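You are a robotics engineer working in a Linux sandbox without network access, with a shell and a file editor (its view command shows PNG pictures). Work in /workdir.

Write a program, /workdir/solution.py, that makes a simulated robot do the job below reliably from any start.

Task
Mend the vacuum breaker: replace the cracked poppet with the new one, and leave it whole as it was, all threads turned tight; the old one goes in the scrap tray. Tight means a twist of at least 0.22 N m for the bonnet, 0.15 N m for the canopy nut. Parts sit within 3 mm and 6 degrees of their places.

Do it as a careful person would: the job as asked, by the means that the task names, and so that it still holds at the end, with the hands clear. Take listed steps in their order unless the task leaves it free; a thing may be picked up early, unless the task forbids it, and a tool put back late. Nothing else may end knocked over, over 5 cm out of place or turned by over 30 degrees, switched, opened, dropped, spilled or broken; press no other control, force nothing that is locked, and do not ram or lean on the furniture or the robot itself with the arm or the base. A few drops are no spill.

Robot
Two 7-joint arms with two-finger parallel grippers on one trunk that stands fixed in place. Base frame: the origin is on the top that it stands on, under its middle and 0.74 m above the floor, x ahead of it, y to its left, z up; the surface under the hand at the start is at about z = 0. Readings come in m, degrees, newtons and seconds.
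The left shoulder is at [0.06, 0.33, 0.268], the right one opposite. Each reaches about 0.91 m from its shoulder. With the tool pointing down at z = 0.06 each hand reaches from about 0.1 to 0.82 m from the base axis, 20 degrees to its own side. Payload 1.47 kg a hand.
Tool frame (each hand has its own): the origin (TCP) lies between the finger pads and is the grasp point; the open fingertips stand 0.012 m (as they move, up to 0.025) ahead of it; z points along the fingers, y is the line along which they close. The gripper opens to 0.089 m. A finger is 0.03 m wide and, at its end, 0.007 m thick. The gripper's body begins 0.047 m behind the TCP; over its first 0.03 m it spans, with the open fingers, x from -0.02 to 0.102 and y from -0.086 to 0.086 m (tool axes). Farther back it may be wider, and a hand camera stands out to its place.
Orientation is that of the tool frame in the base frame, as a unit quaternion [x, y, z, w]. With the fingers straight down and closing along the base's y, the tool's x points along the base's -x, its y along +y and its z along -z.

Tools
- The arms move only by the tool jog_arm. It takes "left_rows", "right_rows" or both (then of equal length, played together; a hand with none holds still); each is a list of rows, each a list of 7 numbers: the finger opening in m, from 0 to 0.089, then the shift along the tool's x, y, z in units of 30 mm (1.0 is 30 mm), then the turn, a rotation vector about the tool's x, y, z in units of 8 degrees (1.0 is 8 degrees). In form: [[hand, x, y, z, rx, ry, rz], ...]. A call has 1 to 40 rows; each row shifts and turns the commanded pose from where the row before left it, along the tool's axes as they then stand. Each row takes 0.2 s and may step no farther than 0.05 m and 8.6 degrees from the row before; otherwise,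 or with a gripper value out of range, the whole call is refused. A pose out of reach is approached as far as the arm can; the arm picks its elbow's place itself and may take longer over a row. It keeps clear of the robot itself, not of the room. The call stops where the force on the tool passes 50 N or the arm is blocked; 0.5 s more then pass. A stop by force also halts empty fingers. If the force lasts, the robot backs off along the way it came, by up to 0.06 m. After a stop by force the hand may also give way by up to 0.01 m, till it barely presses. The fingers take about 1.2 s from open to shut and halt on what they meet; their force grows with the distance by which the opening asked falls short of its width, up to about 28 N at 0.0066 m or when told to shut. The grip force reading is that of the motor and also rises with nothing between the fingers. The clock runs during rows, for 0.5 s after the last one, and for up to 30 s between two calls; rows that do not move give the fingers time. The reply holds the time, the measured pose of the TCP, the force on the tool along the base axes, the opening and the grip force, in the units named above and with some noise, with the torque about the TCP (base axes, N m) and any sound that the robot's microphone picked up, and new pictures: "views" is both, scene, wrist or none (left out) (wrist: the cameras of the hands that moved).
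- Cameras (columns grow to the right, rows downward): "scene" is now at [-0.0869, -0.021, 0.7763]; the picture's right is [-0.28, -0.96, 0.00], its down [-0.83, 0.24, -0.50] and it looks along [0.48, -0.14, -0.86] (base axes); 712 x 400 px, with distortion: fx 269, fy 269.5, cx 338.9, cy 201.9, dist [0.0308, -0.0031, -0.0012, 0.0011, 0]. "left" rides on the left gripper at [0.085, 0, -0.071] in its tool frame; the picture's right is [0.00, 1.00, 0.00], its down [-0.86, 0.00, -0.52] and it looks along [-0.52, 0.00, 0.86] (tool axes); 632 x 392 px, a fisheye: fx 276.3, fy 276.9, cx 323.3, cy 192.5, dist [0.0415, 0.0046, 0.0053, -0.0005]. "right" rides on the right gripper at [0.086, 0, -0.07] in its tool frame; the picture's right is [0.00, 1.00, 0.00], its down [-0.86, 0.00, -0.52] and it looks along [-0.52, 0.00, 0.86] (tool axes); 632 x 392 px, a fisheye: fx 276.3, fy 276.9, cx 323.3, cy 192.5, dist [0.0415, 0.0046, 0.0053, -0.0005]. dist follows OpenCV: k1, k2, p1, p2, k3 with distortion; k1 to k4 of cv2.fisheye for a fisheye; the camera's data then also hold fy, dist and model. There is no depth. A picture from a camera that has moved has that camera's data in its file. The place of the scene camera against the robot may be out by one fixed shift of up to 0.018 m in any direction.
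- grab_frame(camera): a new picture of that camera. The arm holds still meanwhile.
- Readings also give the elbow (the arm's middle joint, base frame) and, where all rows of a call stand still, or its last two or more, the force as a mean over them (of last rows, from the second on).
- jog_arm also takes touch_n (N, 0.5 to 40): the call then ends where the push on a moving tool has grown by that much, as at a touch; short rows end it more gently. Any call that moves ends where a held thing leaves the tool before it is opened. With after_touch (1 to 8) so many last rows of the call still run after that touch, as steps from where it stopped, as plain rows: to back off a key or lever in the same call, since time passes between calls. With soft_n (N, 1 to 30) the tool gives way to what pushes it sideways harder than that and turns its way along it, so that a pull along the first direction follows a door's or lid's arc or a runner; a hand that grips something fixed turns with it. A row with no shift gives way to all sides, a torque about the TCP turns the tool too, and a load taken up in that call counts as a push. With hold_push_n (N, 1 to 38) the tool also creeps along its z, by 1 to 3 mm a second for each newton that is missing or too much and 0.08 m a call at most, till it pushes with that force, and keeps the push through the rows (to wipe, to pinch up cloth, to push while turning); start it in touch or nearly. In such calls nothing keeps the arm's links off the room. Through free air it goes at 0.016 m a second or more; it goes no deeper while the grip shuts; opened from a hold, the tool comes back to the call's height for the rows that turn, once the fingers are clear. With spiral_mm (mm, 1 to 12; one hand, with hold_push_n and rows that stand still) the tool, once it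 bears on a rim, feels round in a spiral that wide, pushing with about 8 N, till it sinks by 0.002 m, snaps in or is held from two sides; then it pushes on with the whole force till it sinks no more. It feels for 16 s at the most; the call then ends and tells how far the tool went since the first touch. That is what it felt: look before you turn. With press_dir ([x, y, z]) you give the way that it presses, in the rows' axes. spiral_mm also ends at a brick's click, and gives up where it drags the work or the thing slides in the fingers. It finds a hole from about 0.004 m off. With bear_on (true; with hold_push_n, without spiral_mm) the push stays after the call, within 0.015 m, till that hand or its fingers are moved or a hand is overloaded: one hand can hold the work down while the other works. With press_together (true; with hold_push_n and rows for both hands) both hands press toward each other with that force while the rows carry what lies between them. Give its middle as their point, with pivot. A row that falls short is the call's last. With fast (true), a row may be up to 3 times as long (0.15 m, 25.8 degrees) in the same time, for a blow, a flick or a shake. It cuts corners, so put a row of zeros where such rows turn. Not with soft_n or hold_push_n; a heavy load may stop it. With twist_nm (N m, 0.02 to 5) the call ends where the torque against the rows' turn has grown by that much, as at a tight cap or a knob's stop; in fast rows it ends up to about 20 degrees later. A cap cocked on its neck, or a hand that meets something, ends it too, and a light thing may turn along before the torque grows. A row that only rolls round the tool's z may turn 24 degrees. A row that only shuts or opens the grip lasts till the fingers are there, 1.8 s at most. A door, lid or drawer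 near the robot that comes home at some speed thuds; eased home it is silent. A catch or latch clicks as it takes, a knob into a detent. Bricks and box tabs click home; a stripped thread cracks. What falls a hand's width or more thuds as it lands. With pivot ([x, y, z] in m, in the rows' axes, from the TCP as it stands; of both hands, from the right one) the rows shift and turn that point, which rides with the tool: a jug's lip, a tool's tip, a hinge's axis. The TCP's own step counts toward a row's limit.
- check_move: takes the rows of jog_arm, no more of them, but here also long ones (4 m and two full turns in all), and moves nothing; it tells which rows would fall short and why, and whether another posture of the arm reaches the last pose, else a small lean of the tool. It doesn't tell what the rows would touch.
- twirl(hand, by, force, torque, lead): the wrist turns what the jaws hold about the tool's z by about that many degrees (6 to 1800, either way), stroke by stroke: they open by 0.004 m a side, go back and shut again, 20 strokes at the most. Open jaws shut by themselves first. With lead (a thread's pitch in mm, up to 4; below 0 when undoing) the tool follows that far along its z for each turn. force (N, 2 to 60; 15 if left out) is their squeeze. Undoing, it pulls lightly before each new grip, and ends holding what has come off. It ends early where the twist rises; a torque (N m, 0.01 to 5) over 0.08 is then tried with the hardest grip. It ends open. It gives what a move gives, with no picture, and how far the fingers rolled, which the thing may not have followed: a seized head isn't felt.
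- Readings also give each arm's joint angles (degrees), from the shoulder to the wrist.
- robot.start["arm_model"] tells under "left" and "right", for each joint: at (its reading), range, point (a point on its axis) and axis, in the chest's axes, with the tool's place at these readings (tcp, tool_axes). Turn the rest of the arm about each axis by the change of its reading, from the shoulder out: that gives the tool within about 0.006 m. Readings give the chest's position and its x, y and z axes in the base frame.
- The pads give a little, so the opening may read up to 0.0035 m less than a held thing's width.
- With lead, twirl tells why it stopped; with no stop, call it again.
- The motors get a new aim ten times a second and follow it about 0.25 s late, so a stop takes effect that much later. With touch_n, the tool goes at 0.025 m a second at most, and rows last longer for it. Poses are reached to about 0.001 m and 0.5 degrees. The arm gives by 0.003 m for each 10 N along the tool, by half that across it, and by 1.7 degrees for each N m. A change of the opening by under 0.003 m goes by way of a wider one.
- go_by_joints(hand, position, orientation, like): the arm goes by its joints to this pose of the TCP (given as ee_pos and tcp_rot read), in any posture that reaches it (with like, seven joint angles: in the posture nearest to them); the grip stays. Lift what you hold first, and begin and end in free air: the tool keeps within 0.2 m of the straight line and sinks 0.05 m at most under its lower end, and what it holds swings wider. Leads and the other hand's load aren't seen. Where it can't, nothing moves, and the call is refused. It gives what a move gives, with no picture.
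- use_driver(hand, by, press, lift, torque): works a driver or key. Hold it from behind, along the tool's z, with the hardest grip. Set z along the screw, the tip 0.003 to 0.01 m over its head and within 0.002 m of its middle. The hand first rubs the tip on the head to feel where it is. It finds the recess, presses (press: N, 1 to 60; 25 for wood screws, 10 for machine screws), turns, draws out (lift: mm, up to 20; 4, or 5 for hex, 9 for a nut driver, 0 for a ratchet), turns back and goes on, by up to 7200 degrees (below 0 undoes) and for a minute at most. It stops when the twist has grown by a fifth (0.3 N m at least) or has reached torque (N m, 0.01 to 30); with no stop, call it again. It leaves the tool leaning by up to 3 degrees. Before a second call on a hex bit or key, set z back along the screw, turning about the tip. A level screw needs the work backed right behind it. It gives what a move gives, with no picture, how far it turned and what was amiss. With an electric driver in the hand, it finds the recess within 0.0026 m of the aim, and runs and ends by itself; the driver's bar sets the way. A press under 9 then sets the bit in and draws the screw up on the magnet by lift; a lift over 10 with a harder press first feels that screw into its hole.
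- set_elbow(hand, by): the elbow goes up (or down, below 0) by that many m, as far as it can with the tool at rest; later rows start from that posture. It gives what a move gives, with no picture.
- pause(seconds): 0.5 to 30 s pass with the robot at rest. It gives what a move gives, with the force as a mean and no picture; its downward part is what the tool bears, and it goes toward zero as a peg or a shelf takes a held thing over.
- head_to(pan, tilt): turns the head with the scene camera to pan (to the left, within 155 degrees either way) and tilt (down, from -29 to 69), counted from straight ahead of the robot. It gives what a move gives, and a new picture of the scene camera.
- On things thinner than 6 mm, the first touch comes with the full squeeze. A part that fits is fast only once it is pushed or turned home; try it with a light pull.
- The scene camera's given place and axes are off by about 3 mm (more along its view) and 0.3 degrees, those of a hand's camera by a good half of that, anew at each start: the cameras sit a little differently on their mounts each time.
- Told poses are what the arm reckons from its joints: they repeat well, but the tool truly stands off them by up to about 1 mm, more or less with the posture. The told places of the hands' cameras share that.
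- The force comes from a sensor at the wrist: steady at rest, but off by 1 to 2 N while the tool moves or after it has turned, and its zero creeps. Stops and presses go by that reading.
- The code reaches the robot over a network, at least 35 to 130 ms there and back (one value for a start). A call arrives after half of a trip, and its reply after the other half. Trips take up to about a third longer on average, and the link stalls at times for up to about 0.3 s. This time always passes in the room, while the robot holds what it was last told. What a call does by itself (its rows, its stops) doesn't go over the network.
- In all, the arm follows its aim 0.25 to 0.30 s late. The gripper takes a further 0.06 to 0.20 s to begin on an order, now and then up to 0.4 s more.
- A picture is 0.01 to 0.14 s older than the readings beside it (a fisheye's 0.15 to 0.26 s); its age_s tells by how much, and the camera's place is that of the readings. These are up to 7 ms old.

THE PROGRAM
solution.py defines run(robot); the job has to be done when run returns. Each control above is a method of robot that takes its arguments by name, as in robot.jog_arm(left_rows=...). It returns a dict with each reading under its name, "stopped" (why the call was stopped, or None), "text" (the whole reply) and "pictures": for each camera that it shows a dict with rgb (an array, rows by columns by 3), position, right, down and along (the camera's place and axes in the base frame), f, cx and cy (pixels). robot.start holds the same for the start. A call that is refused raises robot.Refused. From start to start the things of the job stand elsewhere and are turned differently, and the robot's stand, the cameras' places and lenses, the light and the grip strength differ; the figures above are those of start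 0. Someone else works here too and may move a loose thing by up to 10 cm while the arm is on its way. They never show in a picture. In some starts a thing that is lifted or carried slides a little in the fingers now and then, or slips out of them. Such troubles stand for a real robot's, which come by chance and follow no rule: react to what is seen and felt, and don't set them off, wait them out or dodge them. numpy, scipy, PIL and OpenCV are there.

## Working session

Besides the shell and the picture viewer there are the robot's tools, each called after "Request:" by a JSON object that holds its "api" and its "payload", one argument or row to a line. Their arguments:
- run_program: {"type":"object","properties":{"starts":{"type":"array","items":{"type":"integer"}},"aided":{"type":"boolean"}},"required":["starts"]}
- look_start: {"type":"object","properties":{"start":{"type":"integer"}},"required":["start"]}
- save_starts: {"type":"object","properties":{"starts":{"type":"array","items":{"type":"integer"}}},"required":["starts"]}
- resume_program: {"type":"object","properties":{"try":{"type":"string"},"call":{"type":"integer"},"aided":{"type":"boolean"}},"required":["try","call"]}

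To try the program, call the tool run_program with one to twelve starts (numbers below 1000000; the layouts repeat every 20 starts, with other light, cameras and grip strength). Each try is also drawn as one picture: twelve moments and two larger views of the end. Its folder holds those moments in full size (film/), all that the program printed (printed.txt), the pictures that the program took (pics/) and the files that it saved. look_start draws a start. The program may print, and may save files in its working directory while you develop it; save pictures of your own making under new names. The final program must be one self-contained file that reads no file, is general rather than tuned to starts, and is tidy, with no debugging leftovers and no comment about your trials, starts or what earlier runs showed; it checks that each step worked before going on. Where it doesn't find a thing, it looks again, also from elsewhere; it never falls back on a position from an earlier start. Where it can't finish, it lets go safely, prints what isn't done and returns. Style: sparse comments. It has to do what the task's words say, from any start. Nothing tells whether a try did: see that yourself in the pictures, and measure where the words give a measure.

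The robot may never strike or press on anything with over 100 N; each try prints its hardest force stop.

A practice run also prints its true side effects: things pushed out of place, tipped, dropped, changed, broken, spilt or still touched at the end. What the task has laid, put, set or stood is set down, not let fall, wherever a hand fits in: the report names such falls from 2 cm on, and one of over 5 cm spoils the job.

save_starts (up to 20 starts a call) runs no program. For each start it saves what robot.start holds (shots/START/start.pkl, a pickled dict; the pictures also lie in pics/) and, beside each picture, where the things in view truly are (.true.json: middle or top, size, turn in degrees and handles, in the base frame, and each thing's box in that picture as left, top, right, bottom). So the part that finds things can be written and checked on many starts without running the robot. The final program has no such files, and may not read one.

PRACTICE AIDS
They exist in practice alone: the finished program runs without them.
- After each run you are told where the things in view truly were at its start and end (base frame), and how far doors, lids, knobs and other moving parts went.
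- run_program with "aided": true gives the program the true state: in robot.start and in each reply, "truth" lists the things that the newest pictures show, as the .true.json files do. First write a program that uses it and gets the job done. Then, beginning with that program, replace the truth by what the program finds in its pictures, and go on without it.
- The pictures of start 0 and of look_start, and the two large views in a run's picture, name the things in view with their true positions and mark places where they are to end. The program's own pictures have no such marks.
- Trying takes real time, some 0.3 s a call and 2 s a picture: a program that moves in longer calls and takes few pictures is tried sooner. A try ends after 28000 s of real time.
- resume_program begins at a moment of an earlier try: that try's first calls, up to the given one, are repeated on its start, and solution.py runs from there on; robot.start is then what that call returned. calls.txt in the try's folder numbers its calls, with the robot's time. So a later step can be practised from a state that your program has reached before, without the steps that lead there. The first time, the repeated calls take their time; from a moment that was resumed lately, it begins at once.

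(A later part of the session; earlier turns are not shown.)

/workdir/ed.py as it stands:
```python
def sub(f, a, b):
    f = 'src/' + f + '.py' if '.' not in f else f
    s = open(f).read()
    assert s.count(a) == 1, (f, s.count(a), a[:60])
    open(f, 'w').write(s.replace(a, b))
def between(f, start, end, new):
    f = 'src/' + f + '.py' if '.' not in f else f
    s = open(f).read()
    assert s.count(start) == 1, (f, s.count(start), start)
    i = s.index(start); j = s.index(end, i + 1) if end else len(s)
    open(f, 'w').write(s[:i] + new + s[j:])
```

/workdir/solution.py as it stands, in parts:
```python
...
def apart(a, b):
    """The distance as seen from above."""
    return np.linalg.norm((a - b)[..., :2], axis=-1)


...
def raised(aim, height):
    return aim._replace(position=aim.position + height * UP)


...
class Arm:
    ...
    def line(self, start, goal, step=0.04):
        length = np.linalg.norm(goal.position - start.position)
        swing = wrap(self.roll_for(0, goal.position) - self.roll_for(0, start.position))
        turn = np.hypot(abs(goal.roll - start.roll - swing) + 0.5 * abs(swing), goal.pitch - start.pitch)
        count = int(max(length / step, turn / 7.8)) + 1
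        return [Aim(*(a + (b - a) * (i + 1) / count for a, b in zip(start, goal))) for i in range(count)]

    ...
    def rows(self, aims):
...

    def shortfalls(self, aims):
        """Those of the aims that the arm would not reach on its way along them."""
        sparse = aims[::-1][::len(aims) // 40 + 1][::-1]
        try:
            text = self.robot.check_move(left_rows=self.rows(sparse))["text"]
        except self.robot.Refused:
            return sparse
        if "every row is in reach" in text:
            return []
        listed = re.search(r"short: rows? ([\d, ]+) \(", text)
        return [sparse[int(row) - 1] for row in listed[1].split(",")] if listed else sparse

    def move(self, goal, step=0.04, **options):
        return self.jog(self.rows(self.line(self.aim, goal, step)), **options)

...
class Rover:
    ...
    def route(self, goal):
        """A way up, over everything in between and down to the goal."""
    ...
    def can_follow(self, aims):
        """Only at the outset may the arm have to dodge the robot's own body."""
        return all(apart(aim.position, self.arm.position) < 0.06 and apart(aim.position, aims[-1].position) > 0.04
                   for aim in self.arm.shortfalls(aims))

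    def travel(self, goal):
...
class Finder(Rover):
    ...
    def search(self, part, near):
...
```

```bash
cd /workdir && cat src/f_hand.py
```

```text
class Rover:
    """Moves the hand over the charted bench and keeps track of where the parts are."""

    ROLLS = range(-150, 151, 15)
    OVER_PARTS = 0.07

    def __init__(self, robot):
        self.robot = robot
        self.arm = Arm(robot)
        self.bench = Bench()
        self.camera_error = np.zeros(3), np.zeros(3)
        self.breaker = None
        self.tray = None
        self.places = {}
        self.handled = set()
        self.held = None
        self.in_hand = None
        self.stretch = apart(self.bench.cells, self.arm.shoulder)
        self.off_robot = np.min([apart(self.bench.cells, self.arm.shoulder * side)
                                 for side in ([1, 1, 0], [0, 0, 0], [1, -1, 0])], axis=0)

    def on_axis(self, height):
        return Pose(self.breaker + height * UP, UP)

    def mounted(self, part):
        pose = self.places.get(part)
        return pose is not None and apart(pose.foot, self.breaker) < 0.004 and lean(pose.axis) < 10

    def held_pose(self):
        rotation = self.arm.rotation
        return Pose(self.arm.position + rotation.apply(self.in_hand.foot), rotation.apply(self.in_hand.axis))

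    def hold(self, part, pose):
        back = self.arm.rotation.inv()
        self.held = part
        self.in_hand = Pose(back.apply(pose.foot - self.arm.position), back.apply(pose.axis))
        self.in_hand.foot[1] = self.in_hand.axis[1] = 0
        self.places.pop(part, None)

    def grips(self, part):
        return -0.004 < self.arm.opening - part.width < 0.003

    def check_grip(self):
        if self.held and not self.grips(self.held):
            part, self.held = self.held, None
            raise Trouble(f"the {part.name} is not in the fingers")

    def heights(self, without=None):
        heights = self.bench.heights.copy()
        if self.tray:
            depth = tray_depth(self.tray, self.bench.cells)
            heights = np.maximum(heights, np.float32(np.select([depth > 0.007, depth > -0.004], [TRAY_FLOOR, TRAY_TOP])))
        if self.breaker is not None:
            heights[self.bench.around(self.breaker, BODY_RADIUS + 0.001)] = RIM
        for part, pose in self.places.items():
            if part is not without:
                points = surface(part, pose)
                np.maximum.at(heights, self.bench.index(points), points[:, 2])
        return heights

    def moving_points(self, opening):
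        points = hand_points(opening)
        return np.vstack([points, surface(self.held, self.in_hand)]) if self.held else points

    def route(self, goal):
        """A way up, over everything in between and down to the goal."""
        heights = self.bench.widen(np.maximum(self.heights(), self.OVER_PARTS), 0.02)
        points = self.moving_points(self.arm.opening)
        start = self.arm.aim
        plumb = [aim._replace(pitch=0.0) for aim in (start, goal) if abs(aim.pitch) > 10]
        aims = [start] + self.arm.chain([start, *plumb, goal], 0.03)
        needs = []
        for aim in aims:
            spread = self.arm.rotation_of(aim).apply(points)
            needs.append(np.max(heights[self.bench.index(aim.position + spread)] - spread[:, 2]) + 0.015)
        needs = np.maximum(ndimage.maximum_filter1d(needs, 3), [aim.position[2] for aim in aims])
        levels = np.minimum(np.maximum.accumulate(needs), np.maximum.accumulate(needs[::-1])[::-1])
        corners = [start] + [raised(aim, level - aim.position[2]) for aim, level in zip(aims, levels)] + [goal]
        return self.arm.chain(corners)

    def can_follow(self, aims):
        """Only at the outset may the arm have to dodge the robot's own body."""
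        return all(apart(aim.position, self.arm.position) < 0.06 and apart(aim.position, aims[-1].position) > 0.04
                   for aim in self.arm.shortfalls(aims))

    def travel(self, goal):
        stopped = self.arm.jog(self.arm.rows(self.route(goal) + [goal]))
        if stopped:
            self.arm.rest(5)
        self.check_grip()
        if stopped or self.arm.miss(goal) > 0.005:
            raise Trouble(stopped or "the arm fell short")
        self.arm.trim()

    def choose(self, options, approach, heights):
        """The cheapest option with room for the hand and a way in from approach(aim)."""
        charts = [self.bench.widen(heights, margin) for margin in (0, 0.005, 0.01, 0.015, 0.025)]
        ranked = []
        for option in options:
            aim = option.aim
            wrist, bend = self.arm.wrist(aim)
            if bend < 18 or abs(aim.roll) > 160:
                continue
            spread = self.arm.rotation_of(aim).apply(self.moving_points(option.opening))
            spread = np.vstack([spread + place for place in np.linspace(aim.position, approach(aim).position, 3)]
                               + [disc(wrist - 0.06 * UP, 0.07, 0.012)])
            index = self.bench.index(spread)
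            tight = sum(np.any(spread[:, 2] < 1.05 * chart[index]) for chart in charts)
            if tight < len(charts):
                ranked.append((option.cost + 0.4 * tight ** 2 + abs(aim.roll - self.arm.aim.roll) / 600, option))
        for _, option in sorted(ranked, key=lambda entry: entry[0])[:60]:
            near = approach(option.aim)
            if self.can_follow(self.route(near) + self.arm.line(near, raised(option.aim, -0.005))):
                return option
        return None


class Finder(Rover):
    """Finds the breaker, the tray and the loose parts."""

    def look(self):
        self.arm.rest(views="wrist")
        self.check_grip()
        return View(self.arm.reading).correct(*self.camera_error)

    def breaker_points(self):
        body = [self.breaker + circle(BODY_RADIUS, height, 24) for height in (0.05, RIM)]
        return np.vstack(body + [surface(part, pose) for part, pose in self.places.items() if self.mounted(part)])

    def bench_view(self):
        view = self.look().without(self.breaker_points())
        return view.without(surface(self.held, self.held_pose())) if self.held else view

    def lookouts(self, spots, rolls=(-120, 0, 120)):
        """Goes to views from above each of the spots in turn, as near as is handy."""
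        handy = (self.stretch < 0.63) & (self.off_robot > 0.19) & (self.bench.cells[..., 0] <= self.breaker[0])
        for spot in spots:
            place = self.bench.best(np.where(handy, -apart(self.bench.cells, spot), -np.inf)) + 0.22 * UP
            for roll in rolls[::1 if self.arm.aim.roll < 0 else -1]:
                aim = Aim(place + (0.04 * UP if self.held else 0), roll)
                if self.can_follow(self.route(aim)):
                    self.travel(aim)
                    yield

    def rounds(self, first):
        offsets = [(-0.14, -0.05, 0), (0, 0, 0), (0, -0.17, 0), (-0.2, -0.2, 0), (-0.17, 0.17, 0), (0, 0.2, 0)]
        return [first] + [spot for spot in self.breaker + offsets if apart(spot, first) > 0.05]

    def find_breaker(self):
        area = disc(np.array([0.36, -0.05, 0]), 0.4, 0.006)
        views = [self.look()]
        for y, roll in ((-0.1, -90), (-0.1, 90), (0.1, -90), (-0.2, 0), (0.1, 90), (0, 0)):
            finds = upright_fits(WHOLE, views, area, 6)
            if finds and max(finds, key=merit).score > 0.28:
                return max(finds, key=merit).pose.foot
            self.travel(Aim(np.array([0.3, y, 0.32]), roll))
            views.append(self.look())
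        raise Trouble("the vacuum breaker was not found")

    def guesses(self, part, views, reach):
        """Where the colours suggest the part: standing on the bench or, once handled, fallen or on the breaker."""
        below = [view.without(self.breaker_points()) for view in views]
        area = self.bench.around(self.arm.position, reach) & (self.stretch < 0.86) & (self.bench.heights <= 0.1)
        spots = self.bench.cells[area]
        spots[tray_depth(self.tray, spots) > 0, 2] = TRAY_FLOOR
        yield from ((*guess, below) for guess in scan(part, below, spots, UP, 10))
        if part in self.handled:
            for foot, axis in fallen_poses(part):
                yield from ((*guess, below) for guess in scan(part, below, spots + foot, axis, 6))
            for height in {part.level(part.thread), part.entry, 0.145 if part is NUT else part.entry}:
                yield from ((*guess, views) for guess in scan(part, views, disc(self.breaker + height * UP, 0.036)))

    def best_find(self, part, views, reach):
        taken = (self.heights(part) > 0.005) & ~self.bench.patch(self.breaker)

        def novelty(pose):
            return 1 - 0.9 * taken[self.bench.index(surface(part, pose)[::7])].mean() * (pose.foot[2] < 0.06)

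        finds, kinds = [], Counter()
        for _, pose, seen in sorted(self.guesses(part, views, reach), key=lambda guess: -guess[0] * novelty(guess[1])):
            kind = round(pose.foot[2], 3)
            kinds[kind] += 1
            if kinds[kind] <= 8:
                find = fit_resting(part, seen, pose)
                finds.append((find.score * novelty(find.pose), find, seen))
        if part in self.handled:
            for _, find, seen in sorted(finds, key=lambda entry: -entry[0])[:3]:
                find = fit_propped(part, seen, find.pose)
                finds.append((0.8 * find.score * novelty(find.pose), find, seen))
        worth, find, _ = max(finds, key=lambda entry: entry[0], default=(0, None, None))
        return find if worth > 0.28 else None

    def search(self, part, near):
        self.arm.set_grip(WIDE)
        views = []
        for _ in self.lookouts(self.rounds(near)):
            views = views[-3:] + [self.look()]
            find = len(views) > 1 and self.best_find(part, views, 0.25)
            if find:
                self.places[part] = find.pose
                return
        raise Trouble(f"the {part.name} was not found")

    def sight(self, part, radius):
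        """Looks for the part near its known place, and forgets that place if it is not there."""
        known = self.places.pop(part)
        view = self.bench_view() if known.foot[2] < 0.05 else self.look()
        guesses = [known] + [pose for _, pose in scan(part, [view], disc(known.foot, radius), known.axis)]
        find = max((fit_resting(part, [view], pose) for pose in guesses), key=merit)
        if find.score > (0.13 if apart(find.pose.foot, known.foot) < 0.004 else 0.3):
            self.places[part] = find.pose
        return self.places.get(part)

    def search_tray(self, near):
        views = []
        for _ in self.lookouts(self.rounds(near)):
            views = views[-2:] + [self.bench_view()]
            tray = self.bench.find_tray(views)
            if tray:
                return tray
        raise Trouble("the scrap tray was not found")

    def tray_stayed(self):
        before = self.tray
        self.tray = self.bench.find_tray([self.bench_view()]) or self.search_tray(before.centre)
        return apart(self.tray.centre, before.centre) < 0.011

    def spot_is_free(self, spot, radius):
        view, points = self.bench_view(), disc(spot, radius)
        return np.sum(view.at((1 - view.tints["mat"]) * view.clear, points)) < 0.15 * len(points)

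    def inspect_held(self):
        find = fit_held(self.held, self.look(), self.held_pose())
        if find.edge > 0.25:
            self.hold(self.held, find.pose)


class Handler(Finder):
    """Picks loose parts up and sets them down."""

    def aim_with(self, point, spot, roll, pitch):
        """The aim that brings a point of the tool frame to the spot; the roll counts at the spot."""
        position = spot - self.arm.rotation_of(Aim(spot, roll, pitch)).apply(point)
        return Aim(position, self.arm.roll_for(roll - self.arm.roll_for(0, spot), position), pitch)

    def grasp_aim(self, part, pose, roll, pitch):
        """Puts the pads as deep on the gripped drum as their lowest corners allow."""
        _, bottom, top, _ = part.drums[1]
        pad = np.array([0, 0, fingertip(part.width)])
        slope = abs(np.sin(np.radians(pitch)))
        if on_its_side(pose):
            spot = pose.foot + pose.axis * (0.45 * bottom + 0.55 * top)
            pad[2] -= min(spot[2] - surface(part, pose)[:, 2].min() - 0.002 - 0.015 * slope, 0.01)
        else:
            spot = pose.foot + pose.axis * (part.hold if pose.axis[2] > 0 else top - 0.002) + 0.004 * slope * UP
            pad[0] = 0.011 * np.clip(pitch / 30, -1, 1)
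        return self.aim_with(pad, spot, roll, pitch)

    def grasp_aims(self, part, pose, heading=None):
        rolls = self.ROLLS
        if heading is not None:
            spot = self.grasp_aim(part, pose, 0, 0).position
            rolls = [self.arm.roll_for(heading + half, spot) for half in (0, 180)]
        return [self.grasp_aim(part, pose, roll, pitch) for roll in rolls for pitch in (0, -15, 15, -30, 30, -45)]

    def grasp_options(self, part, pose):
        """Cheapest are those from which the part can be stood upright."""
        heading = np.degrees(np.arctan2(pose.axis[1], pose.axis[0])) if on_its_side(pose) else None
        for aim in self.grasp_aims(part, pose, heading):
            standing = standing_pitch(self.arm.rotation_of(aim).inv().apply(pose.axis))
            cost = (np.interp(abs(standing), [4, 5, 78, 95, 105], [0, 2, 2, 5, 10])
                    + np.interp(aim.pitch, [-45, 0, 15, 30], [3, 0, 1, 3]))
            yield Option(aim, part.width + 0.02, cost)
            yield Option(aim, part.width + 0.01, cost + 2)
        if on_its_side(pose):
            rim, place = rim_of(part, pose)
            for aim in self.grasp_aims(rim, place, heading + 90):
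                yield Option(aim, rim.width + 0.02, 11 + abs(aim.pitch) / 15, True)

    def plan_grasp(self, part, tried):
        """Shuns grasps that were tried before and those where something hides the part from the camera."""
        pose, heights, options = self.places[part], self.heights(part), []
        plate = self.bench.patch(self.breaker) & self.bench.around(pose.foot, 0.05) & (heights < RIM - 0.001)
        if plate[self.bench.index(pose.foot)]:
            heights[plate] = 0
        for option in self.grasp_options(part, pose):
            aim = option.aim
            ray = np.linspace(pose.foot, self.approach(aim).position + self.arm.rotation_of(aim).apply(CAMERA), 20)[3:]
            hidden = np.any(ray[:, 2] < heights[self.bench.index(ray)] - 0.01)
            repeats = sum(abs(aim.roll - other.roll) < 40 and apart(aim.position, other.position) < 0.02 for other in tried)
            options.append(option._replace(cost=option.cost + 3 * hidden + 4 * repeats))
        option = self.choose(options, self.approach, heights)
        if option is None:
            self.places.pop(part)
            raise Trouble(f"the hand cannot get at the {part.name}")
        tried.append(option.aim)
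        return option

    def approach(self, aim):
        """From where the fingers go in, along their own line."""
        rise = max(self.OVER_PARTS + 0.04 - aim.position[2], 0.04 if aim.position[2] < 0.1 else 0.065)
        return self.arm.backed(aim, min(rise / np.cos(np.radians(aim.pitch)), 0.1))

    def seize(self, part, option):
        """One attempt to take the part from where it was last seen."""
        known = self.places[part]
        self.arm.set_grip(option.opening)
        self.travel(self.approach(option.aim))
        seen = self.sight(part, 0.12)
        if seen is None or apart(seen.foot, known.foot) > 0.008 or seen.axis @ known.axis < 0.99:
            return False
        grasp = option.aim._replace(position=option.aim.position + seen.foot - known.foot)
        self.arm.move(raised(self.approach(grasp), 0.001))
        self.arm.move(grasp, 0.005, touch_n=4)
        pose = self.places[part] = self.sight(part, 0.012) or seen
        if apart(pose.foot, seen.foot) < 0.005 and self.arm.miss(grasp) < 0.004:
            shape, pose = rim_of(part, pose) if option.by_rim else (part, pose)
            self.places.pop(part)
            self.handled.add(part)
            self.arm.set_grip(0)
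            if self.grips(shape):
                self.hold(shape, pose)
                self.arm.move(self.approach(grasp), 0.015)
                self.check_grip()
                return True
            self.arm.set_grip(option.opening)
        self.arm.move(self.approach(grasp), 0.02)
        return False

    def pick(self, part):
        """Takes the part straight from above, after standing it on a better spot if need be."""
        tried = []
        for _ in range(8):
            if part not in self.places:
                self.search(part, self.arm.position)
            if self.mounted(part):
                return
            if self.seize(part, self.plan_grasp(part, tried)):
                shape = self.held
                if shape is part and abs(standing_pitch(self.in_hand.axis)) < 5:
                    return
                self.park(95 if shape is part else 0, 0.07)
                self.places.pop(shape)
        raise Trouble(f"the {part.name} could not be picked up")

    def upright_at(self, foot):
        return self.aim_with(self.in_hand.foot, foot, 0, standing_pitch(self.in_hand.axis))

    def over(self, aim):
        return raised(aim, self.OVER_PARTS + 0.015)

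    def placing_aim(self, spot, pitch, best_roll=0):
        """An aim at which the held part, or else a fingertip, just meets the surface at the spot."""
        aims = [self.aim_with(self.in_hand.foot, spot, roll, pitch) for roll in self.ROLLS]
        points = aims[0].position + self.arm.rotation_of(aims[0]).apply(self.moving_points(self.held.width))
        rise = spot[2] + 0.001 - points[:, 2].min()
        options = [Option(raised(aim, rise), self.held.width + 0.012, abs(abs(aim.roll) - best_roll) / 150) for aim in aims]
        option = self.choose(options, self.over, self.heights())
        return option and option.aim

    def lower(self, goal, slow=0.012):
        """Goes down to the goal and a little on, slowly at the end; tells how far above the goal it touched."""
        near = raised(goal, min(slow, self.arm.aim.position[2] - goal.position[2]))
        aims = self.arm.line(self.arm.aim, near, 0.005) + self.arm.line(near, raised(goal, -0.011), 0.002)
        self.arm.jog(self.arm.rows(aims), touch_n=3)
        self.arm.rest()
        self.check_grip()
        return self.arm.position[2] - goal.position[2]

    def set_down(self, aim, floor):
        if self.lower(aim) > 0.009:
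            self.arm.move(self.over(aim))
            self.inspect_held()
            return False
        self.release(Pose(self.held_pose().foot * FLAT + floor * UP, UP))
        self.arm.move(self.approach(self.arm.aim), 0.02)
        return True

    def release(self, pose, gap=0.012):
        self.arm.set_grip(self.held.width + gap)
        self.places[self.held], self.held = pose, None

    def free_spots(self, part, ample):
        """Roomy spots near the breaker, best first."""
        cells = self.bench.cells
        room = self.bench.distance(self.heights() > 0) - part.radius
        worth = (4 * np.minimum(room, ample) + np.minimum(self.off_robot, 0.2)
                 - 3 * np.maximum(self.stretch - 0.62, 0) - 0.3 * apart(cells, self.breaker))
        worth[(room < 0.012) | (self.stretch > 0.67) | (cells[..., 0] > self.breaker[0] + 0.02)] = -np.inf
        for _ in range(15):
            if np.isfinite(worth.max()):
                spot = self.bench.best(worth)
                worth[self.bench.around(spot, 0.045)] = -np.inf
                yield spot

    def park(self, best_roll=0, ample=0.035):
        """Stands the held part on a free spot of the bench; from a lean it rights itself."""
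        part, standing = self.held, standing_pitch(self.in_hand.axis)
        pitches = dict.fromkeys(np.clip(standing, -limit, limit) for limit in (45, 30, 10))
        for pitch, spot in product(pitches, self.free_spots(part, ample)):
            aim = self.placing_aim(spot, pitch, best_roll)
            if aim:
                self.travel(self.over(aim))
                if self.spot_is_free(spot, part.radius + 0.008) and self.set_down(aim, 0):
                    return
        raise Trouble(f"there is no free spot for the {part.name}")

    def scrap(self):
        """Stands the held part in the tray."""
        for _ in range(5):
            aim = self.placing_aim(self.tray.centre + TRAY_FLOOR * UP, standing_pitch(self.in_hand.axis))
            if aim is None:
                break
            self.travel(self.over(aim))
            if self.tray_stayed() and self.set_down(aim, TRAY_FLOOR):
                return
        raise Trouble(f"the {self.held.name} could not be set into the tray")
```

```bash
cd /workdir && cat src/g_job.py; cat w_log.py; cat w_drop.py; cat ev.sh; cat lf.sh; cat ed.py
```

```text
class Repair(Handler):
    """The steps of the job."""

    SWING = 150

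    def clear_right_arm(self):
        wrist = float(np.clip(self.robot.start["right_joint angles"][6], -120, 120))
        for base, elbow in ((30, 35), (20, 45), (35, 50)):
            angles = [base, 0, 0, elbow, 0, 100, wrist]
            position, rotation = forward_kinematics(self.robot.start, "right", angles)
            try:
                self.robot.go_by_joints(hand="right", position=position.tolist(),
                                        orientation=rotation.as_quat().tolist(), like=angles)
                return
            except self.robot.Refused:
                continue

    def circle_breaker(self):
        views = []
        for roll, height in ((-135, 0.26), (-45, 0.26), (45, 0.26), (135, 0.26), (120, 0.21), (0, 0.21), (-120, 0.21)):
            if views:
                self.arm.turn(roll - self.arm.aim.roll)
            if self.arm.miss(Aim(self.breaker + height * UP, roll)) > 0.005:
                self.travel(Aim(self.breaker + height * UP, roll))
            views.append(self.look())
        return views

    def feel_axis(self):
        """Shutting on the nut draws the hand onto the axis along the line of the fingers."""
        lines, offsets = [], []
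        for roll in (-20, -80, -140):
            self.grip_mounted(NUT, roll, NUT.seat)
            self.arm.rest(2)
            lines.append(self.arm.rotation.apply([0, 1, 0])[:2])
            offsets.append(lines[-1] @ (self.arm.position - self.breaker)[:2])
        return np.append(np.linalg.lstsq(lines, offsets, rcond=None)[0], 0)

    def survey(self):
        self.clear_right_arm()
        self.breaker = self.find_breaker()
        views = self.circle_breaker()
        rough = max(upright_fits(WHOLE, views, disc(self.breaker, 0.02)), key=merit, default=None)
        if rough is None or rough.score < 0.2:
            raise Trouble("the vacuum breaker does not look as expected")
        self.breaker, on_hand = calibrate(views, rough.pose.foot)
        self.places = {part: self.on_axis(part.seat) for part in (OLD, BONNET, CANOPY, NUT)}
        front = self.breaker - [0.14, 0, 0]
        for spot, rolls in ((front + [0, 0.1, 0], [-90]), (front - [0, 0.07, 0], [0, 100])):
            views += [self.look() for _ in self.lookouts([spot], rolls)]
        self.camera_error = on_hand, np.zeros(3)
        views = [view.correct(*self.camera_error) for view in views]
        far = views[:4] + views[7:]
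        self.tray = self.bench.find_tray([view.without(self.breaker_points()) for view in far])
        self.tray = self.tray or self.search_tray(front)
        find = self.best_find(NEW, far, 0.6)
        if find:
            self.places[NEW] = find.pose
        else:
            self.search(NEW, front)
        self.bench.chart(views, [self.breaker_points(), tray_corners(self.tray), surface(NEW, self.places[NEW])])
        in_room = self.feel_axis()
        self.breaker, self.camera_error = self.breaker + in_room, (on_hand, in_room)

    def axis_aim(self, part, roll, foot):
        return Aim(self.breaker + (foot + part.hold + fingertip(part.width)) * UP, roll)

    def above_mounted(self, part, roll):
        top = max(part.level(part.thread) + part.height, part.entry)
        return self.axis_aim(part, roll, top + 0.016 - part.hold)

    def grip_mounted(self, part, roll, foot):
        """Takes a new grip on a part that sits on the breaker; returns the twist read with open fingers."""
        grasp = self.axis_aim(part, roll, foot)
        if self.held:
            self.release(self.on_axis(foot))
            self.arm.turn(roll - self.arm.aim.roll)
            self.arm.trim()
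            self.arm.move(grasp)
        else:
            self.arm.set_grip(part.width + (0.006 if part in (OLD, NEW) else 0.014))
            self.travel(self.above_mounted(part, roll))
            self.arm.move(grasp, 0.004, touch_n=4)
        if self.arm.miss(grasp) > 0.005:
            raise Trouble(f"the fingers do not get round the {part.name}")
        idle = self.arm.twist
        self.arm.set_grip(0)
        self.hold(part, self.on_axis(foot))
        self.check_grip()
        return idle

    def unscrew(self, part, foot):
        """Strokes are sized so that the thread runs out within one, not between two."""
        count = int(np.ceil((part.thread + 120) / (2 * self.SWING)))
        stroke = (part.thread + 120) / count
        undone = (foot - part.seat) / part.pitch * 360
        for _ in range(count + 4):
            self.grip_mounted(part, -stroke / 2, part.level(undone))
            self.arm.turn(stroke, part.pitch, 20 if undone > 100 else 12, pull=0.004)
            self.check_grip()
            undone += stroke
            if self.arm.miss(self.arm.aim) < 0.0018 and undone > part.thread / 2:
                return
        self.release(self.on_axis(part.level(undone)))
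        raise Trouble(f"the {part.name} does not come off")

    def take_off(self, part):
        foot = (self.held_pose() if self.held else self.places[part]).foot[2]
        if part.thread:
            self.unscrew(part, foot)
        else:
            self.grip_mounted(part, 0, foot)
        self.handled.add(part)
        clear = raised(self.arm.aim, part.entry + 0.018 - self.held_pose().foot[2])
        self.arm.move(clear, 0.005, touch_n=8)
        self.check_grip()
        if self.arm.miss(clear) > 0.005:
            self.release(self.held_pose())
            raise Trouble(f"the {part.name} sticks")

    def insert(self, part):
        rest = part.level(part.thread)
        self.travel(self.upright_at(self.breaker + (part.entry + 0.018) * UP))
        self.inspect_held()
        home = self.upright_at(self.breaker + rest * UP)
        depth = part.entry - rest
        self.arm.move(raised(home, depth + 0.008))
        short = self.lower(home, depth + 0.008)
        if short > 0.4 * depth:
            self.arm.rest(3, hold_push_n=4, spiral_mm=3)
            short = self.lower(raised(self.arm.aim, home.position[2] - self.arm.aim.position[2]), depth)
        if short > 0.4 * depth:
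            raise Trouble(f"the {part.name} does not go in")

    def tighten(self, part):
        """Goes on in small steps until the twist is there; tells whether it came."""
        idle = self.grip_mounted(part, 60, part.seat)
        twists = []
        while len(twists) < (18 if max(twists, default=0) > 0.14 else 8):
            self.arm.turn(-4)
            twists.append(self.arm.twist - idle)
            if twists[-1] > part.torque:
                break
        self.check_grip()
        return twists[-1] > 0.75 * part.torque

    def screw(self, part):
        """Tells whether the part came tight after as many turns as its thread has."""
        left = part.thread
        for _ in range(int(part.thread / self.SWING / 2) + 5):
            self.grip_mounted(part, self.SWING, part.level(left))
            push = {"hold_push_n": 3} if left > part.thread - 500 or left < -100 else {}
            rate = 8 if left == part.thread or left < 2 * self.SWING + 100 else 16
            stopped = self.arm.turn(-2 * self.SWING, part.pitch, rate, twist_nm=0.2, **push)
            self.check_grip()
            left -= self.SWING - self.arm.aim.roll
            if stopped and self.tighten(part):
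                return left < 300
        return False

    def confirm(self, part):
        views = [self.look()]
        self.arm.turn(-np.copysign(self.SWING, self.arm.aim.roll))
        find = fit_on_axis(part, views + [self.look()], self.on_axis(part.seat))
        if find.edge < 0.12:
            self.places.pop(part)
            raise Trouble(f"the {part.name} is not in its place")
        if find.pose.foot[2] > part.seat + 0.003:
            self.places[part] = find.pose
            self.take_off(part)
            raise Trouble(f"the {part.name} does not sit home")

    def remove(self, part):
        if not self.held:
            self.pick(part)
        if self.mounted(part) or part not in self.handled:
            self.take_off(part)
        if part is OLD:
            self.scrap()
            self.check_scrap()
        else:
            self.park()
            self.sight(part, 0.03)

    def check_scrap(self):
        self.tray_stayed()
        if OLD not in self.places or not self.sight(OLD, 0.12):
            self.search(OLD, self.tray.centre)
        if tray_depth(self.tray, surface(OLD, self.places[OLD])).min() < -0.003:
            raise Trouble(f"the {OLD.name} is not in the tray")

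    def install(self, part):
        if not self.held:
            self.pick(part)
        if self.held:
            self.insert(part)
        if part.thread and not self.screw(part):
            self.take_off(part)
            raise Trouble(f"the {part.name} does not run down its thread")
        if self.held:
            self.release(self.on_axis(part.seat), 0.005 if part is NEW else 0.012)
            self.arm.move(self.above_mounted(part, self.arm.aim.roll), 0.015)
        else:
            self.travel(self.above_mounted(part, 0))
        self.confirm(part)

    def recheck_tray(self, part):
        if part in self.places and tray_depth(self.tray, self.places[part].foot) > 0:
            next(self.lookouts([self.tray.centre]), None)
            self.check_scrap()
        else:
            self.remove(part)

    def withdraw(self, height):
        if not self.held:
            self.arm.set_grip(max(self.arm.grip, min(self.arm.opening + 0.006, WIDE)))
        if self.arm.position[2] < height:
            self.arm.move(raised(self.arm.aim, 0.03), 0.005, touch_n=8)

    def persist(self, step, part):
        for _ in range(4):
            try:
                return step(part)
            except Trouble as trouble:
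                print(f"Trying again: {trouble}.")
                self.withdraw(0.22)
        return step(part)

    def leave(self):
        try:
            self.withdraw(0.22)
            if self.held:
                self.park()
            self.travel(raised(self.arm.aim, max(0.28 - self.arm.position[2], 0)))
        except (Trouble, self.robot.Refused) as trouble:
            print(f"The hand could not be drawn back fully: {trouble}.")

    def work(self):
        steps = [(self.remove, part, "take off") for part in (NUT, CANOPY, BONNET)] + [(self.remove, OLD, "scrap")]
        steps += [(self.install, part, "fit") for part in (NEW, BONNET, CANOPY, NUT)]
        steps += [(self.recheck_tray, OLD, "check on")]
        try:
            self.survey()
            while steps:
                self.persist(*steps[0][:2])
                steps.pop(0)
            print("The vacuum breaker is mended.")
        except (Trouble, self.robot.Refused) as trouble:
            print(f"Stopped: {trouble}. Not done: " + "; ".join(f"{verb} the {part.name}" for _, part, verb in steps))
        self.leave()


def run(robot):
    Repair(robot).work()


# ---------------- development wrapper ----------------
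import pickle, sys, traceback, time
from PIL import Image
np.set_printoptions(precision=4, suppress=True, linewidth=200)
NAMES = {'canopy nut': 'nut', 'canopy': 'can', 'bonnet': 'bon', 'cracked poppet': 'old', 'new poppet': 'new', 'scrap tray': 'tray'}
LIMIT = 1100
T0 = time.time()
class Halt(Exception): pass
def log(*a):
    with open('log.txt', 'a') as f: print(*a, file=f)
def stack():
    f = sys._getframe(); out = []; part = None
    while f:
        n = f.f_code.co_name
        if n == 'run': break
        if n not in ('stack', 'call', 'jog', 'work', 'persist', 'remove', 'install', '<genexpr>', '<lambda>', '<listcomp>', 'inner'): out.append(n)
        p = f.f_locals.get('part')
        if part is None and isinstance(p, Part): part = p
        f = f.f_back
    return out[::-1], part
class Proxy:
    def __init__(s, robot):
        s.robot = robot; s.start = robot.start; s.Refused = robot.Refused; s.n = 0; s.truth = {}; s.job = None; s.checks = 0; s.note(robot.start)
    def note(s, r):
        out = ''
        for t in r.get('truth') or []:
            if t['name'] in NAMES:
                if s.truth.get(t['name']) != t: out += f" {NAMES[t['name']]}:{t['centre']},{t['yaw']:.0f},{t['tilt']}"
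                s.truth[t['name']] = t
        return out
    def __getattr__(s, name):
        def call(**kw):
            r = getattr(s.robot, name)(**kw); s.n += 1
            st, part = stack()
            if s.job and s.job.held: part = s.job.held
            if s.n > 1500 or r.get('time_s', 0) > LIMIT or time.time() - T0 > 3000: raise Halt('watchdog')
            if name == 'check_move':
                if 'every row' not in r['text']: log(s.n, '   check', r['text'][:260].replace('\n', ' '))
                return r
            if 'left_ee_pos' in r:
                ex = [l for l in r['text'].split('\n') if not l.startswith(('left', 'right', 'chest', 'head', 'time_s', 'stop'))]
                log(s.n, r['time_s'], NAMES[part.name] if part else '-', '.'.join(st), r['left_ee_pos'], 'q7', r['left_joint angles'][6], 'F', r.get('left_mean force', r['left_force']), 'Tz', r['left_torque'][2], 'o', r['left_opening'], s.note(r), ('STOP ' + r['stopped'][:150]) if r['stopped'] else '', str(ex)[:300] if ex else '')
            for cam, pic in (r.get('pictures') or {}).items():
                tag = [x for x in st if x not in ('look', 'rest')]
                f = f"v{s.n:03d}_{NAMES[part.name] if part else 'x'}_{'-'.join(tag[-2:])}"
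                Image.fromarray(pic['rgb']).save(f + '.png'); j = s.job
                pickle.dump({'pic': {k: v for k, v in pic.items() if k != 'rgb'}, 'truth': r.get('truth'), 'r': {k: v for k, v in r.items() if k != 'pictures'}, 'shift': j.camera_error[0], 'offset': j.camera_error[1], 'breaker': j.breaker,
                             'held': j.held and (j.held.name, tuple(j.in_hand)), 'places': {p.name: tuple(v) for p, v in j.places.items()}}, open(f + '.pkl', 'wb'))
            return r
        return call
_init = Rover.__init__
def init(self, robot):
    _init(self, robot); robot.job = self
Rover.__init__ = init
def traced(owner, name, show):
    old = getattr(owner, name) if owner else globals()[name]
    def inner(*a, **k):
        t = time.process_time(); out = old(*a, **k); log('   #', name, show(out, *a), 'cpu %.1f' % (time.process_time() - t)); return out
    setattr(owner, name, inner) if owner else globals().__setitem__(name, inner)
def err(part, pose):
    t = PROXY[0].truth.get(part.name)
    if pose is None: return f'{part.name} NONE truth {t and (t["centre"], t["tilt"])}'
    mid = pose.foot + pose.axis * part.height / 2
    return f'{part.name} mid {mid} lean {lean(pose.axis):.0f}' + (f' err {((mid - t["centre"]) * 1e3).round(1)} tilt {t["tilt"]}' if t else '')
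def fnd(part, f): return err(part, f.pose if f else None) + (' s%.2f c%.2f e%.2f' % (f.score, f.colour, f.edge) if f else '')
PROXY = []; LAST = []
_refine = refine
def refine(*a, **k):
    f = _refine(*a, **k); LAST.append(f); return f
def top(n=3):
    out = ' '.join('(%.2f c%.2f e%.2f %s l%.0f)' % (f.score, f.colour, f.edge, f.pose.foot.round(3), lean(f.pose.axis)) for f in sorted(LAST, key=merit)[::-1][:n]); LAST.clear(); return out
traced(Finder, 'sight', lambda o, s, p, r: err(p, o) + ' ' + top(1))
traced(Finder, 'best_find', lambda o, s, p, v, r: fnd(p, o) + ' ' + top(4))
traced(Finder, 'spot_is_free', lambda o, s, p, r: (o, p))
traced(Bench, 'find_tray', lambda o, *a: (o, PROXY[0].truth.get('scrap tray', {}).get('centre')))
traced(None, 'fit_held', lambda o, p, v, q: fnd(p, o) + f' moved {((o.pose.foot - q.foot) * 1e3).round(1)}' + top(0))
traced(None, 'fit_on_axis', lambda o, p, v, q: fnd(p, o) + top(0))
traced(None, 'calibrate', lambda o, *a: (o, top(1)))
traced(Repair, 'feel_axis', lambda o, s: (o * 1e3, s.breaker + o))
traced(Handler, 'lower', lambda o, *a: round(o * 1e3, 1))
traced(Bench, 'chart', lambda o, s, *a: np.save('heights.npy', s.heights))
_print = print
def print(*a, **k):
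    _print(*a, **k)
    if 'file' not in k: log('   !', *a)
_run = run
def run(robot):
    p = Proxy(robot); PROXY.append(p)
    try: _run(p)
    except Exception:
        print(traceback.format_exc()[-100:]); log(traceback.format_exc())
        after(p)
def after(p): pass
traced(Handler, 'plan_grasp', lambda o, *a: (o.aim.position, round(o.aim.roll), o.aim.pitch, round(o.opening, 3), round(o.cost, 1), o.by_rim))
traced(Handler, 'placing_aim', lambda o, s, p, q, r=0: (p, round(q), o and (round(o.roll), round(o.pitch))))
LIMIT = 1500
RNG = np.random.default_rng()
def let_fall(job):
    arm = job.arm; part = job.held
    arm.grip = min(arm.opening + 0.03, WIDE); arm.rest(); arm.rest(8)
    log('   ! DROPPED', part.name, PROXY[0].truth.get(part.name, {}).get('centre'), PROXY[0].truth.get(part.name, {}).get('tilt'))
def topple(job, home, radius=0.07, height=(0.065, 0.09)):
    part = job.held; arm = job.arm
    room = job.bench.distance(job.heights() > 0)
    for k in range(2500):
        spot = home + np.append(RNG.uniform(-radius, radius, 2) * (1 + k / 700), RNG.uniform(*height))
        if room[job.bench.index(spot)] < part.radius + 0.004: continue
        aim = job.aim_with(job.in_hand.foot, spot, RNG.uniform(-150, 150), 58)
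        if job.choose([Option(aim, 0.05)], job.over, job.heights()): break
    else: raise Halt('no spot')
    job.travel(job.over(aim)); arm.move(aim, 0.02)
    let_fall(job); job.held = None
    arm.move(job.over(aim), 0.02)
def work_a(self):
    self.survey()
    part = PART
    if part is NEW: self.release(self.on_axis(NUT.seat)); self.arm.move(raised(self.arm.aim, 0.04))
    else:
        for p in (NUT, CANOPY, BONNET):
            self.persist(self.remove, p)
            if p is part: break
    home = self.places[part].foot
    def upset(part):
        for k in range(6):
            if part not in self.places: self.search(part, self.arm.position)
            o = lean(self.places[part].axis) < 5 and self.choose([o for o in self.grasp_options(part, self.places[part]) if o.aim.pitch == -45], self.approach, self.heights(part))
            if not o: self.pick(part); self.park(0, 0.07)
            elif self.seize(part, o): return topple(self, home)
    for i in range(8):
        self.persist(upset, part)
        t = self.arm.reading['time_s']
        try: self.persist(lambda part: self.held and self.park() or self.pick(part), part)
        except Trouble as e: print('FAILED', i, e); break
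        log('   ! RECOVERED', i, round(self.arm.reading['time_s'] - t), PROXY[0].truth[part.name]['tilt'])
        try: self.park(0, 0.07)
        except Trouble as e: print(e)
        if self.arm.reading['time_s'] > 750: break
    self.leave()
if MODE == 'a': Repair.work = work_a
if MODE == 'b':
    DONE = set()
    _take_off, _seize = Repair.take_off, Handler.seize
    def fumble(job, tilt, rise):
        arm = job.arm; part = job.held; start = arm.aim
        d = RNG.uniform(0, 2 * np.pi); a = RNG.uniform(0, tilt); n = int(a / 7) + 1
        rows = [[0.0, 0, 0, 0, float(np.cos(d) * a / n / 8), float(np.sin(d) * a / n / 8), 0]] * n
        arm.move(raised(start, rise))
        arm.jog(rows); let_fall(job)
        arm.jog([[float(arm.grip), 0, 0, 0, -r[4], -r[5], 0] for r in rows]); arm.move(raised(start, 0.03)); arm.set_grip(0); job.check_grip()
    def take_off(self, part):
        _take_off(self, part)
        if ('t', part) not in DONE:
            DONE.add(('t', part))
            if RNG.random() < P_TOP: fumble(self, 8, 0)
    def seize(self, part, option):
        ok = _seize(self, part, option)
        if ok and ('s', part) not in DONE and NEW in self.handled:
            DONE.add(('s', part))
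            if RNG.random() < P_BENCH: fumble(self, 30, -0.01)
        return ok
    Repair.take_off, Handler.seize = take_off, seize
#!/bin/bash
grep -E '^\s+(!|# (best_find|plan_grasp|placing|lower)|# sight.*NONE)' $1/log.txt | tail -n +2 | grep -v 'placing.*None' | sed 's/new poppet //; s/array//g; s/np.float64//g; s/ (0\.[0-9]* c.* cpu.*//; s/ cpu.*//; s/^ *//' | ./lf.sh 110
#!/bin/bash
sed -e 's/stopped in row \([0-9]*\) (left hand): /r\1 /; s/; the commanded pose.*//; s/, /,/g' | cut -c1-${1:-200}
def sub(f, a, b):
    f = 'src/' + f + '.py' if '.' not in f else f
    s = open(f).read()
    assert s.count(a) == 1, (f, s.count(a), a[:60])
    open(f, 'w').write(s.replace(a, b))
def between(f, start, end, new):
    f = 'src/' + f + '.py' if '.' not in f else f
    s = open(f).read()
    assert s.count(start) == 1, (f, s.count(start), start)
    i = s.index(start); j = s.index(end, i + 1) if end else len(s)
    open(f, 'w').write(s[:i] + new + s[j:])
```

```bash
cd /workdir && for s in 0 3 8 18; do echo "== $s"; ./ev.sh runs/018_start$s | tail -25; done
```

```text
== 0
! DROPPED [0.164,-0.24,0.015] 108
# best_find mid [ 0.1642 -0.2387  0.015 ] lean 108 err [ 0.2  1.3 -0. ] tilt 108 s0.53 c0.80 e0.56
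# plan_grasp (([ 0.1644,-0.2574, 0.0589]),77,15,0.031,(12.0),True)
# placing_aim (([0.14 ,0.115,0.   ]),15,(0,15))
# lower -0.7
# best_find mid [0.1599 0.1228 0.015 ] lean 108 err [-0.1 -0.2 -0. ] tilt 108 s0.32 c0.77 e0.35
# plan_grasp (([0.1686,0.127 ,0.0302]),-92,-15,0.034,(5.6),False)
# placing_aim (([ 0.15 ,-0.135, 0.   ]),45,(31,45))
# lower -0.6
# best_find mid [ 0.1532 -0.1402  0.029 ] lean 0 err [ 0.2 -0.2  0. ] tilt 0 s0.47 c0.91 e0.45
# plan_grasp (([ 0.1532,-0.1402, 0.065 ]),0,0,0.034,(0.0),False)
! RECOVERED 0 125 0
# placing_aim (([ 0.235,-0.265, 0.   ]),0,(0,0))
# lower -1.1
! Trying again: the arm fell short.
! Trying again: the arm fell short.
! Trying again: the arm fell short.
! Trying again: the arm fell short.
! in travel
== 3
# sight NONE truth ([0.142,-0.112,0.029],0)
# best_find mid [ 0.1424 -0.1124  0.029 ] lean 0 err [ 0.4 -0.4  0. ] tilt 0 s0.40 c0.90 e0.38
! DROPPED [0.17,-0.151,0.015] 108
# best_find mid [ 0.1708 -0.1509  0.015 ] lean 108 err [ 0.8  0.1 -0. ] tilt 108 s0.40 c0.80 e0.42
# plan_grasp (([ 0.186 ,-0.1551, 0.0316]),-120,-30,0.034,(4.0),False)
# placing_aim (([ 0.23,-0.17, 0.  ]),45,(-30,45))
# lower -0.1
# best_find mid [ 0.23   -0.1737  0.029 ] lean 0 err [1.  0.3 0. ] tilt 0 s0.65 c0.90 e0.62
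# plan_grasp (([ 0.23  ,-0.1737, 0.065 ]),0,0,0.034,(0.0),False)
! RECOVERED 0 80 0
# placing_aim (([ 0.23,-0.17, 0.  ]),0,(0,0))
! the is not in the fingers
# best_find mid [ 0.1777 -0.1297  0.015 ] lean 108 err [ 0.7  0.3 -0. ] tilt 108 s0.51 c0.79 e0.54
# plan_grasp (([ 0.1736,-0.1266, 0.0283]),38,0,0.034,(10.0),False)
# placing_aim (([ 0.23,-0.17, 0.  ]),45,(-31,45))
# lower -0.6
# best_find mid [ 0.2246 -0.1829  0.029 ] lean 0 err [0.6 0.1 0. ] tilt 0 s0.58 c0.93 e0.54
# plan_grasp (([ 0.2246,-0.1829, 0.065 ]),0,0,0.034,(0.0),False)
# placing_aim (([ 0.23,-0.17, 0.  ]),0,(0,0))
# lower -1.1
! Trying again: the arm fell short.
! Trying again: the arm fell short.
! Trying again: the arm fell short.
! Trying again: the arm fell short.
! in travel
== 8
# plan_grasp (([ 0.1709,-0.2799, 0.0666]),90,15,0.034,(3.0),False)
# placing_aim (([ 0.235,-0.27 , 0.   ]),15,(150,15))
# lower -0.9
# best_find mid [ 0.2347 -0.2701  0.029 ] lean 0 err [ 0.7 -0.1  0. ] tilt 0 s0.65 c0.92 e0.61
# plan_grasp (([ 0.2347,-0.2701, 0.065 ]),0,0,0.034,(0.0),False)
# placing_aim (([ 0.235,-0.27 , 0.   ]),0,(0,0))
# lower -1.0
! Trying again: the arm fell short.
! Trying again: the arm fell short.
! Trying again: the arm fell short.
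! Trying again: the arm fell short.
! in travel
== 18
! DROPPED [0.494,-0.172,0.015] 108
# best_find mid [ 0.4939 -0.1716  0.015 ] lean 108 err [-0.1  0.4 -0. ] tilt 108 s0.35 c0.68 e0.42
! Trying again: the hand cannot get at the new poppet.
# best_find mid [ 0.4935 -0.1714  0.015 ] lean 108 err [-0.5  0.6 -0. ] tilt 108 s0.35 c0.70 e0.41
! Trying again: the hand cannot get at the new poppet.
# best_find mid [ 0.4939 -0.1717  0.015 ] lean 108 err [-0.1  0.3 -0. ] tilt 108 s0.36 c0.68 e0.43
! Trying again: the hand cannot get at the new poppet.
# best_find NONE truth ([0.494,-0.172,0.015],108)
# best_find mid [ 0.4934 -0.1718  0.015 ] lean 108 err [-0.6  0.2 -0. ] tilt 108 s0.32 c0.65 e0.40
! Trying again: the hand cannot get at the new poppet.
# best_find NONE truth ([0.494,-0.172,0.015],108)
# best_find mid [ 0.4936 -0.1717  0.015 ] lean 108 err [-0.4  0.3 -0. ] tilt 108 s0.31 c0.65 e0.39
! FAILED 0 the hand cannot get at the new poppet
```

```bash
cd /workdir && grep -B6 -A3 -m1 'fell short' runs/018_start0/log.txt | ./lf.sh 230; echo; grep -B6 -A3 -m1 'fell short' runs/018_start3/log.txt | ./lf.sh 230; echo; grep -B8 -A2 -m1 'not in the fingers' runs/018_start3/log.txt | ./lf.sh 230; ls runs/018_start0 | head -20
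```

```text
   # lower -1.1 cpu 0.0
130 237.2 new work_a.park.set_down.release.set_grip.rest [0.2354,-0.2653,0.0651] q7 -5.5 F [0.11,-0.12,0.11] Tz 0.0 o 0.0264   
131 238.5 new work_a.park.set_down.move [0.2345,-0.2652,0.1102] q7 -4.7 F [0.2,0.3,0.0] Tz 0.0 o 0.0264   
132    check left hand would fall short: row 16,17,18,19,20,21,22 (row 16: the arm would meet the other arm; short by 0.001 m and 4.0 degrees; no clear posture reaches the last pose from here; it does with the tool turned by [-16.
133 239.6 new work_a.upset.seize.set_grip.rest [0.2345,-0.2652,0.11] q7 -4.7 F [0.35,0.28,-0.14] Tz 0.0 o 0.0337   
134 243.8 new work_a.upset.seize.travel [0.1922,-0.2919,0.112] q7 104.9 F [-0.2,-0.1,-0.5] Tz -0.01 o 0.0337   
   ! Trying again: the arm fell short.
135 245.0 new work_a.withdraw.set_grip.rest [0.1916,-0.2922,0.1118] q7 105.1 F [0.03,-0.18,-0.16] Tz -0.01 o 0.0396   
136 247.0 new work_a.withdraw.move [0.1916,-0.2921,0.1424] q7 105.9 F [-0.1,0.0,-0.2] Tz 0.0 o 0.0396   
137    check left hand would fall short: row 4,5,6,7,8,9,10,12 (row 4: the arm would meet the other arm; short by 0.0 m and 4.0 degrees; no clear posture reaches the last pose from here; it does with the tool turned by [-16.0,26.0

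   # lower -1.1 cpu 0.0
165 299.2 new work_a.upset.park.set_down.release.set_grip.rest [0.2296,-0.1698,0.065] q7 24.3 F [0.04,0.29,0.23] Tz -0.01 o 0.0256   
166 300.4 new work_a.upset.park.set_down.move [0.2304,-0.1699,0.1096] q7 21.1 F [-0.1,0.2,-0.1] Tz -0.01 o 0.0256   
167    check left hand would fall short: row 16,17,18,19 (row 16: the arm would meet the other arm; short by 0.0 m and 8.0 degrees; no clear posture reaches the last pose from here; it does with the tool turned by [-7.0,-25.0,-15.
168 301.6 new work_a.upset.seize.set_grip.rest [0.23,-0.17,0.1103] q7 21.1 F [-0.23,0.01,0.02] Tz 0.0 o 0.0336   
169 305.4 new work_a.upset.seize.travel [0.1806,-0.1866,0.1131] q7 117.1 F [0.3,-0.1,0.2] Tz 0.02 o 0.0336   
   ! Trying again: the arm fell short.
170 306.6 new work_a.withdraw.set_grip.rest [0.1806,-0.1866,0.1131] q7 117.1 F [0.23,-0.08,0.3] Tz 0.01 o 0.0396   
171 308.5 new work_a.withdraw.move [0.1807,-0.1863,0.1436] q7 114.6 F [0.0,0.0,0.1] Tz -0.01 o 0.0396   
172    check left hand would fall short: row 8,9,10,11 (row 8: the arm would meet the other arm; short by 0.0 m and 8.0 degrees; no clear posture reaches the last pose from here; it does with the tool turned by [-7.0,-25.0,-15.0] 

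115 207.3 new work_a.pick.seize.move [0.2297,-0.1739,0.1102] q7 21.3 F [0.0,0.0,-0.3] Tz 0.0 o 0.0136  new:[0.229,-0.174,0.074],166,0  
   ! RECOVERED 0 80 0
   # placing_aim (array([ 0.23,-0.17, 0.  ]),0,(0,0)) cpu 0.1
117 209.2 new work_a.park.travel [0.2308,-0.1701,0.1515] q7 18.9 F [0.15,-0.12,-0.49] Tz 0.0 o 0.0136  new:[0.23,-0.17,0.115],166,0  
118 209.9 new work_a.park.spot_is_free.bench_view.look.rest [0.2308,-0.1701,0.1514] q7 18.9 F [0.05,-0.19,-0.54] Tz 0.0 o 0.0136   
   # spot_is_free (np.True_,array([ 0.23,-0.17, 0.  ])) cpu 0.2
119 214.0 new work_a.park.set_down.lower [0.23,-0.1707,0.0773] q7 23.5 F [0.3,0.0,0.3] Tz 0.0 o 0.0  new:[0.177,-0.13,0.015],-91,108 STOP r17 the held thing left the tool
120 214.8 new work_a.park.set_down.lower.rest [0.2301,-0.1706,0.0773] q7 23.5 F [0.18,0.09,0.27] Tz 0.0 o 0.0   
   ! the new poppet is not in the fingers
121 216.7 new work_a.upset.search.set_grip.rest [0.2301,-0.1706,0.0772] q7 23.5 F [0.16,0.12,0.24] Tz 0.0 o 0.0888   
123 221.1 new work_a.upset.search.lookouts.travel [0.2305,-0.1709,0.22] q7 -91.7 F [-0.46,0.44,-0.23] Tz -0.05 o 0.0888   
calls.txt
film
film.png
heights.npy
log.txt
pics
printed.txt
solution.py
v002_x_survey-find_breaker.pkl
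v002_x_survey-find_breaker.png
v004_x_survey-circle_breaker.pkl
v004_x_survey-circle_breaker.png
v006_x_survey-circle_breaker.pkl
v006_x_survey-circle_breaker.png
v008_x_survey-circle_breaker.pkl
v008_x_survey-circle_breaker.png
v010_x_survey-circle_breaker.pkl
v010_x_survey-circle_breaker.png
v013_x_survey-circle_breaker.pkl
v013_x_survey-circle_breaker.png
```

```bash
cd /workdir && python3 - <<'E'
from ed import *
between('e_arm', '    def shortfalls(self, aims):', '    def move(', '''    def shortfalls(self, aims):
        """The numbers of the aims that the arm would not reach on its way along them."""
        numbers = range(len(aims))[::-1][::len(aims) // 40 + 1][::-1]
        try:
            text = self.robot.check_move(left_rows=self.rows([aims[i] for i in numbers]))["text"]
        except self.robot.Refused:
            return numbers
        if "every row is in reach" in text:
            return []
        listed = re.search(r"short: rows? ([\\d, ]+) \\(", text)
        return [numbers[int(row) - 1] for row in listed[1].split(",")] if listed else numbers

''')
between('f_hand', '    def can_follow(self, aims):', '    def travel(', '''    def can_reach(self, goal, onward=()):
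        """Only at the outset may the arm have to dodge the robot's own body."""
        way = self.route(goal)
        return all(i < len(way) / 2 and apart(way[i].position, self.arm.position) < 0.06
                   for i in self.arm.shortfalls([*way, *onward]))

''')
sub('f_hand', 'self.can_follow(self.route(near) + self.arm.line(near, raised(option.aim, -0.005)))', 'self.can_reach(near, self.arm.line(near, raised(option.aim, -0.005)))')
sub('f_hand', 'self.can_follow(self.route(aim))', 'self.can_reach(aim)')
E
grep -n can_follow src/*.py w_*.py; (cat src/*.py w_log.py; echo "MODE='a'; PART=NEW"; cat w_drop.py) > solution.py; python3 -c "import ast;ast.parse(open('solution.py').read())"; grep -h 'check left' runs/018_start*/log.txt | sed 's/.*short: //' | cut -c1-60 | grep -v '^row [0-9, ]* (' | head
```

```text
row 6, 7, 8, 9, 10, 11, 12, 13, 14, 15, 16, 17, 18, 19, 20, 
row 13, 14, 15, 16, 17, 18, 19, 20, 21, 22, 23, 24, 25, 26, 
row 7, 8, 9, 10, 11, 12, 13, 14, 15, 16, 17, 18, 19, 20, 21,
row 7, 8, 9, 10, 11, 12, 13, 14, 15, 16, 17, 18, 19, 20, 21 
```

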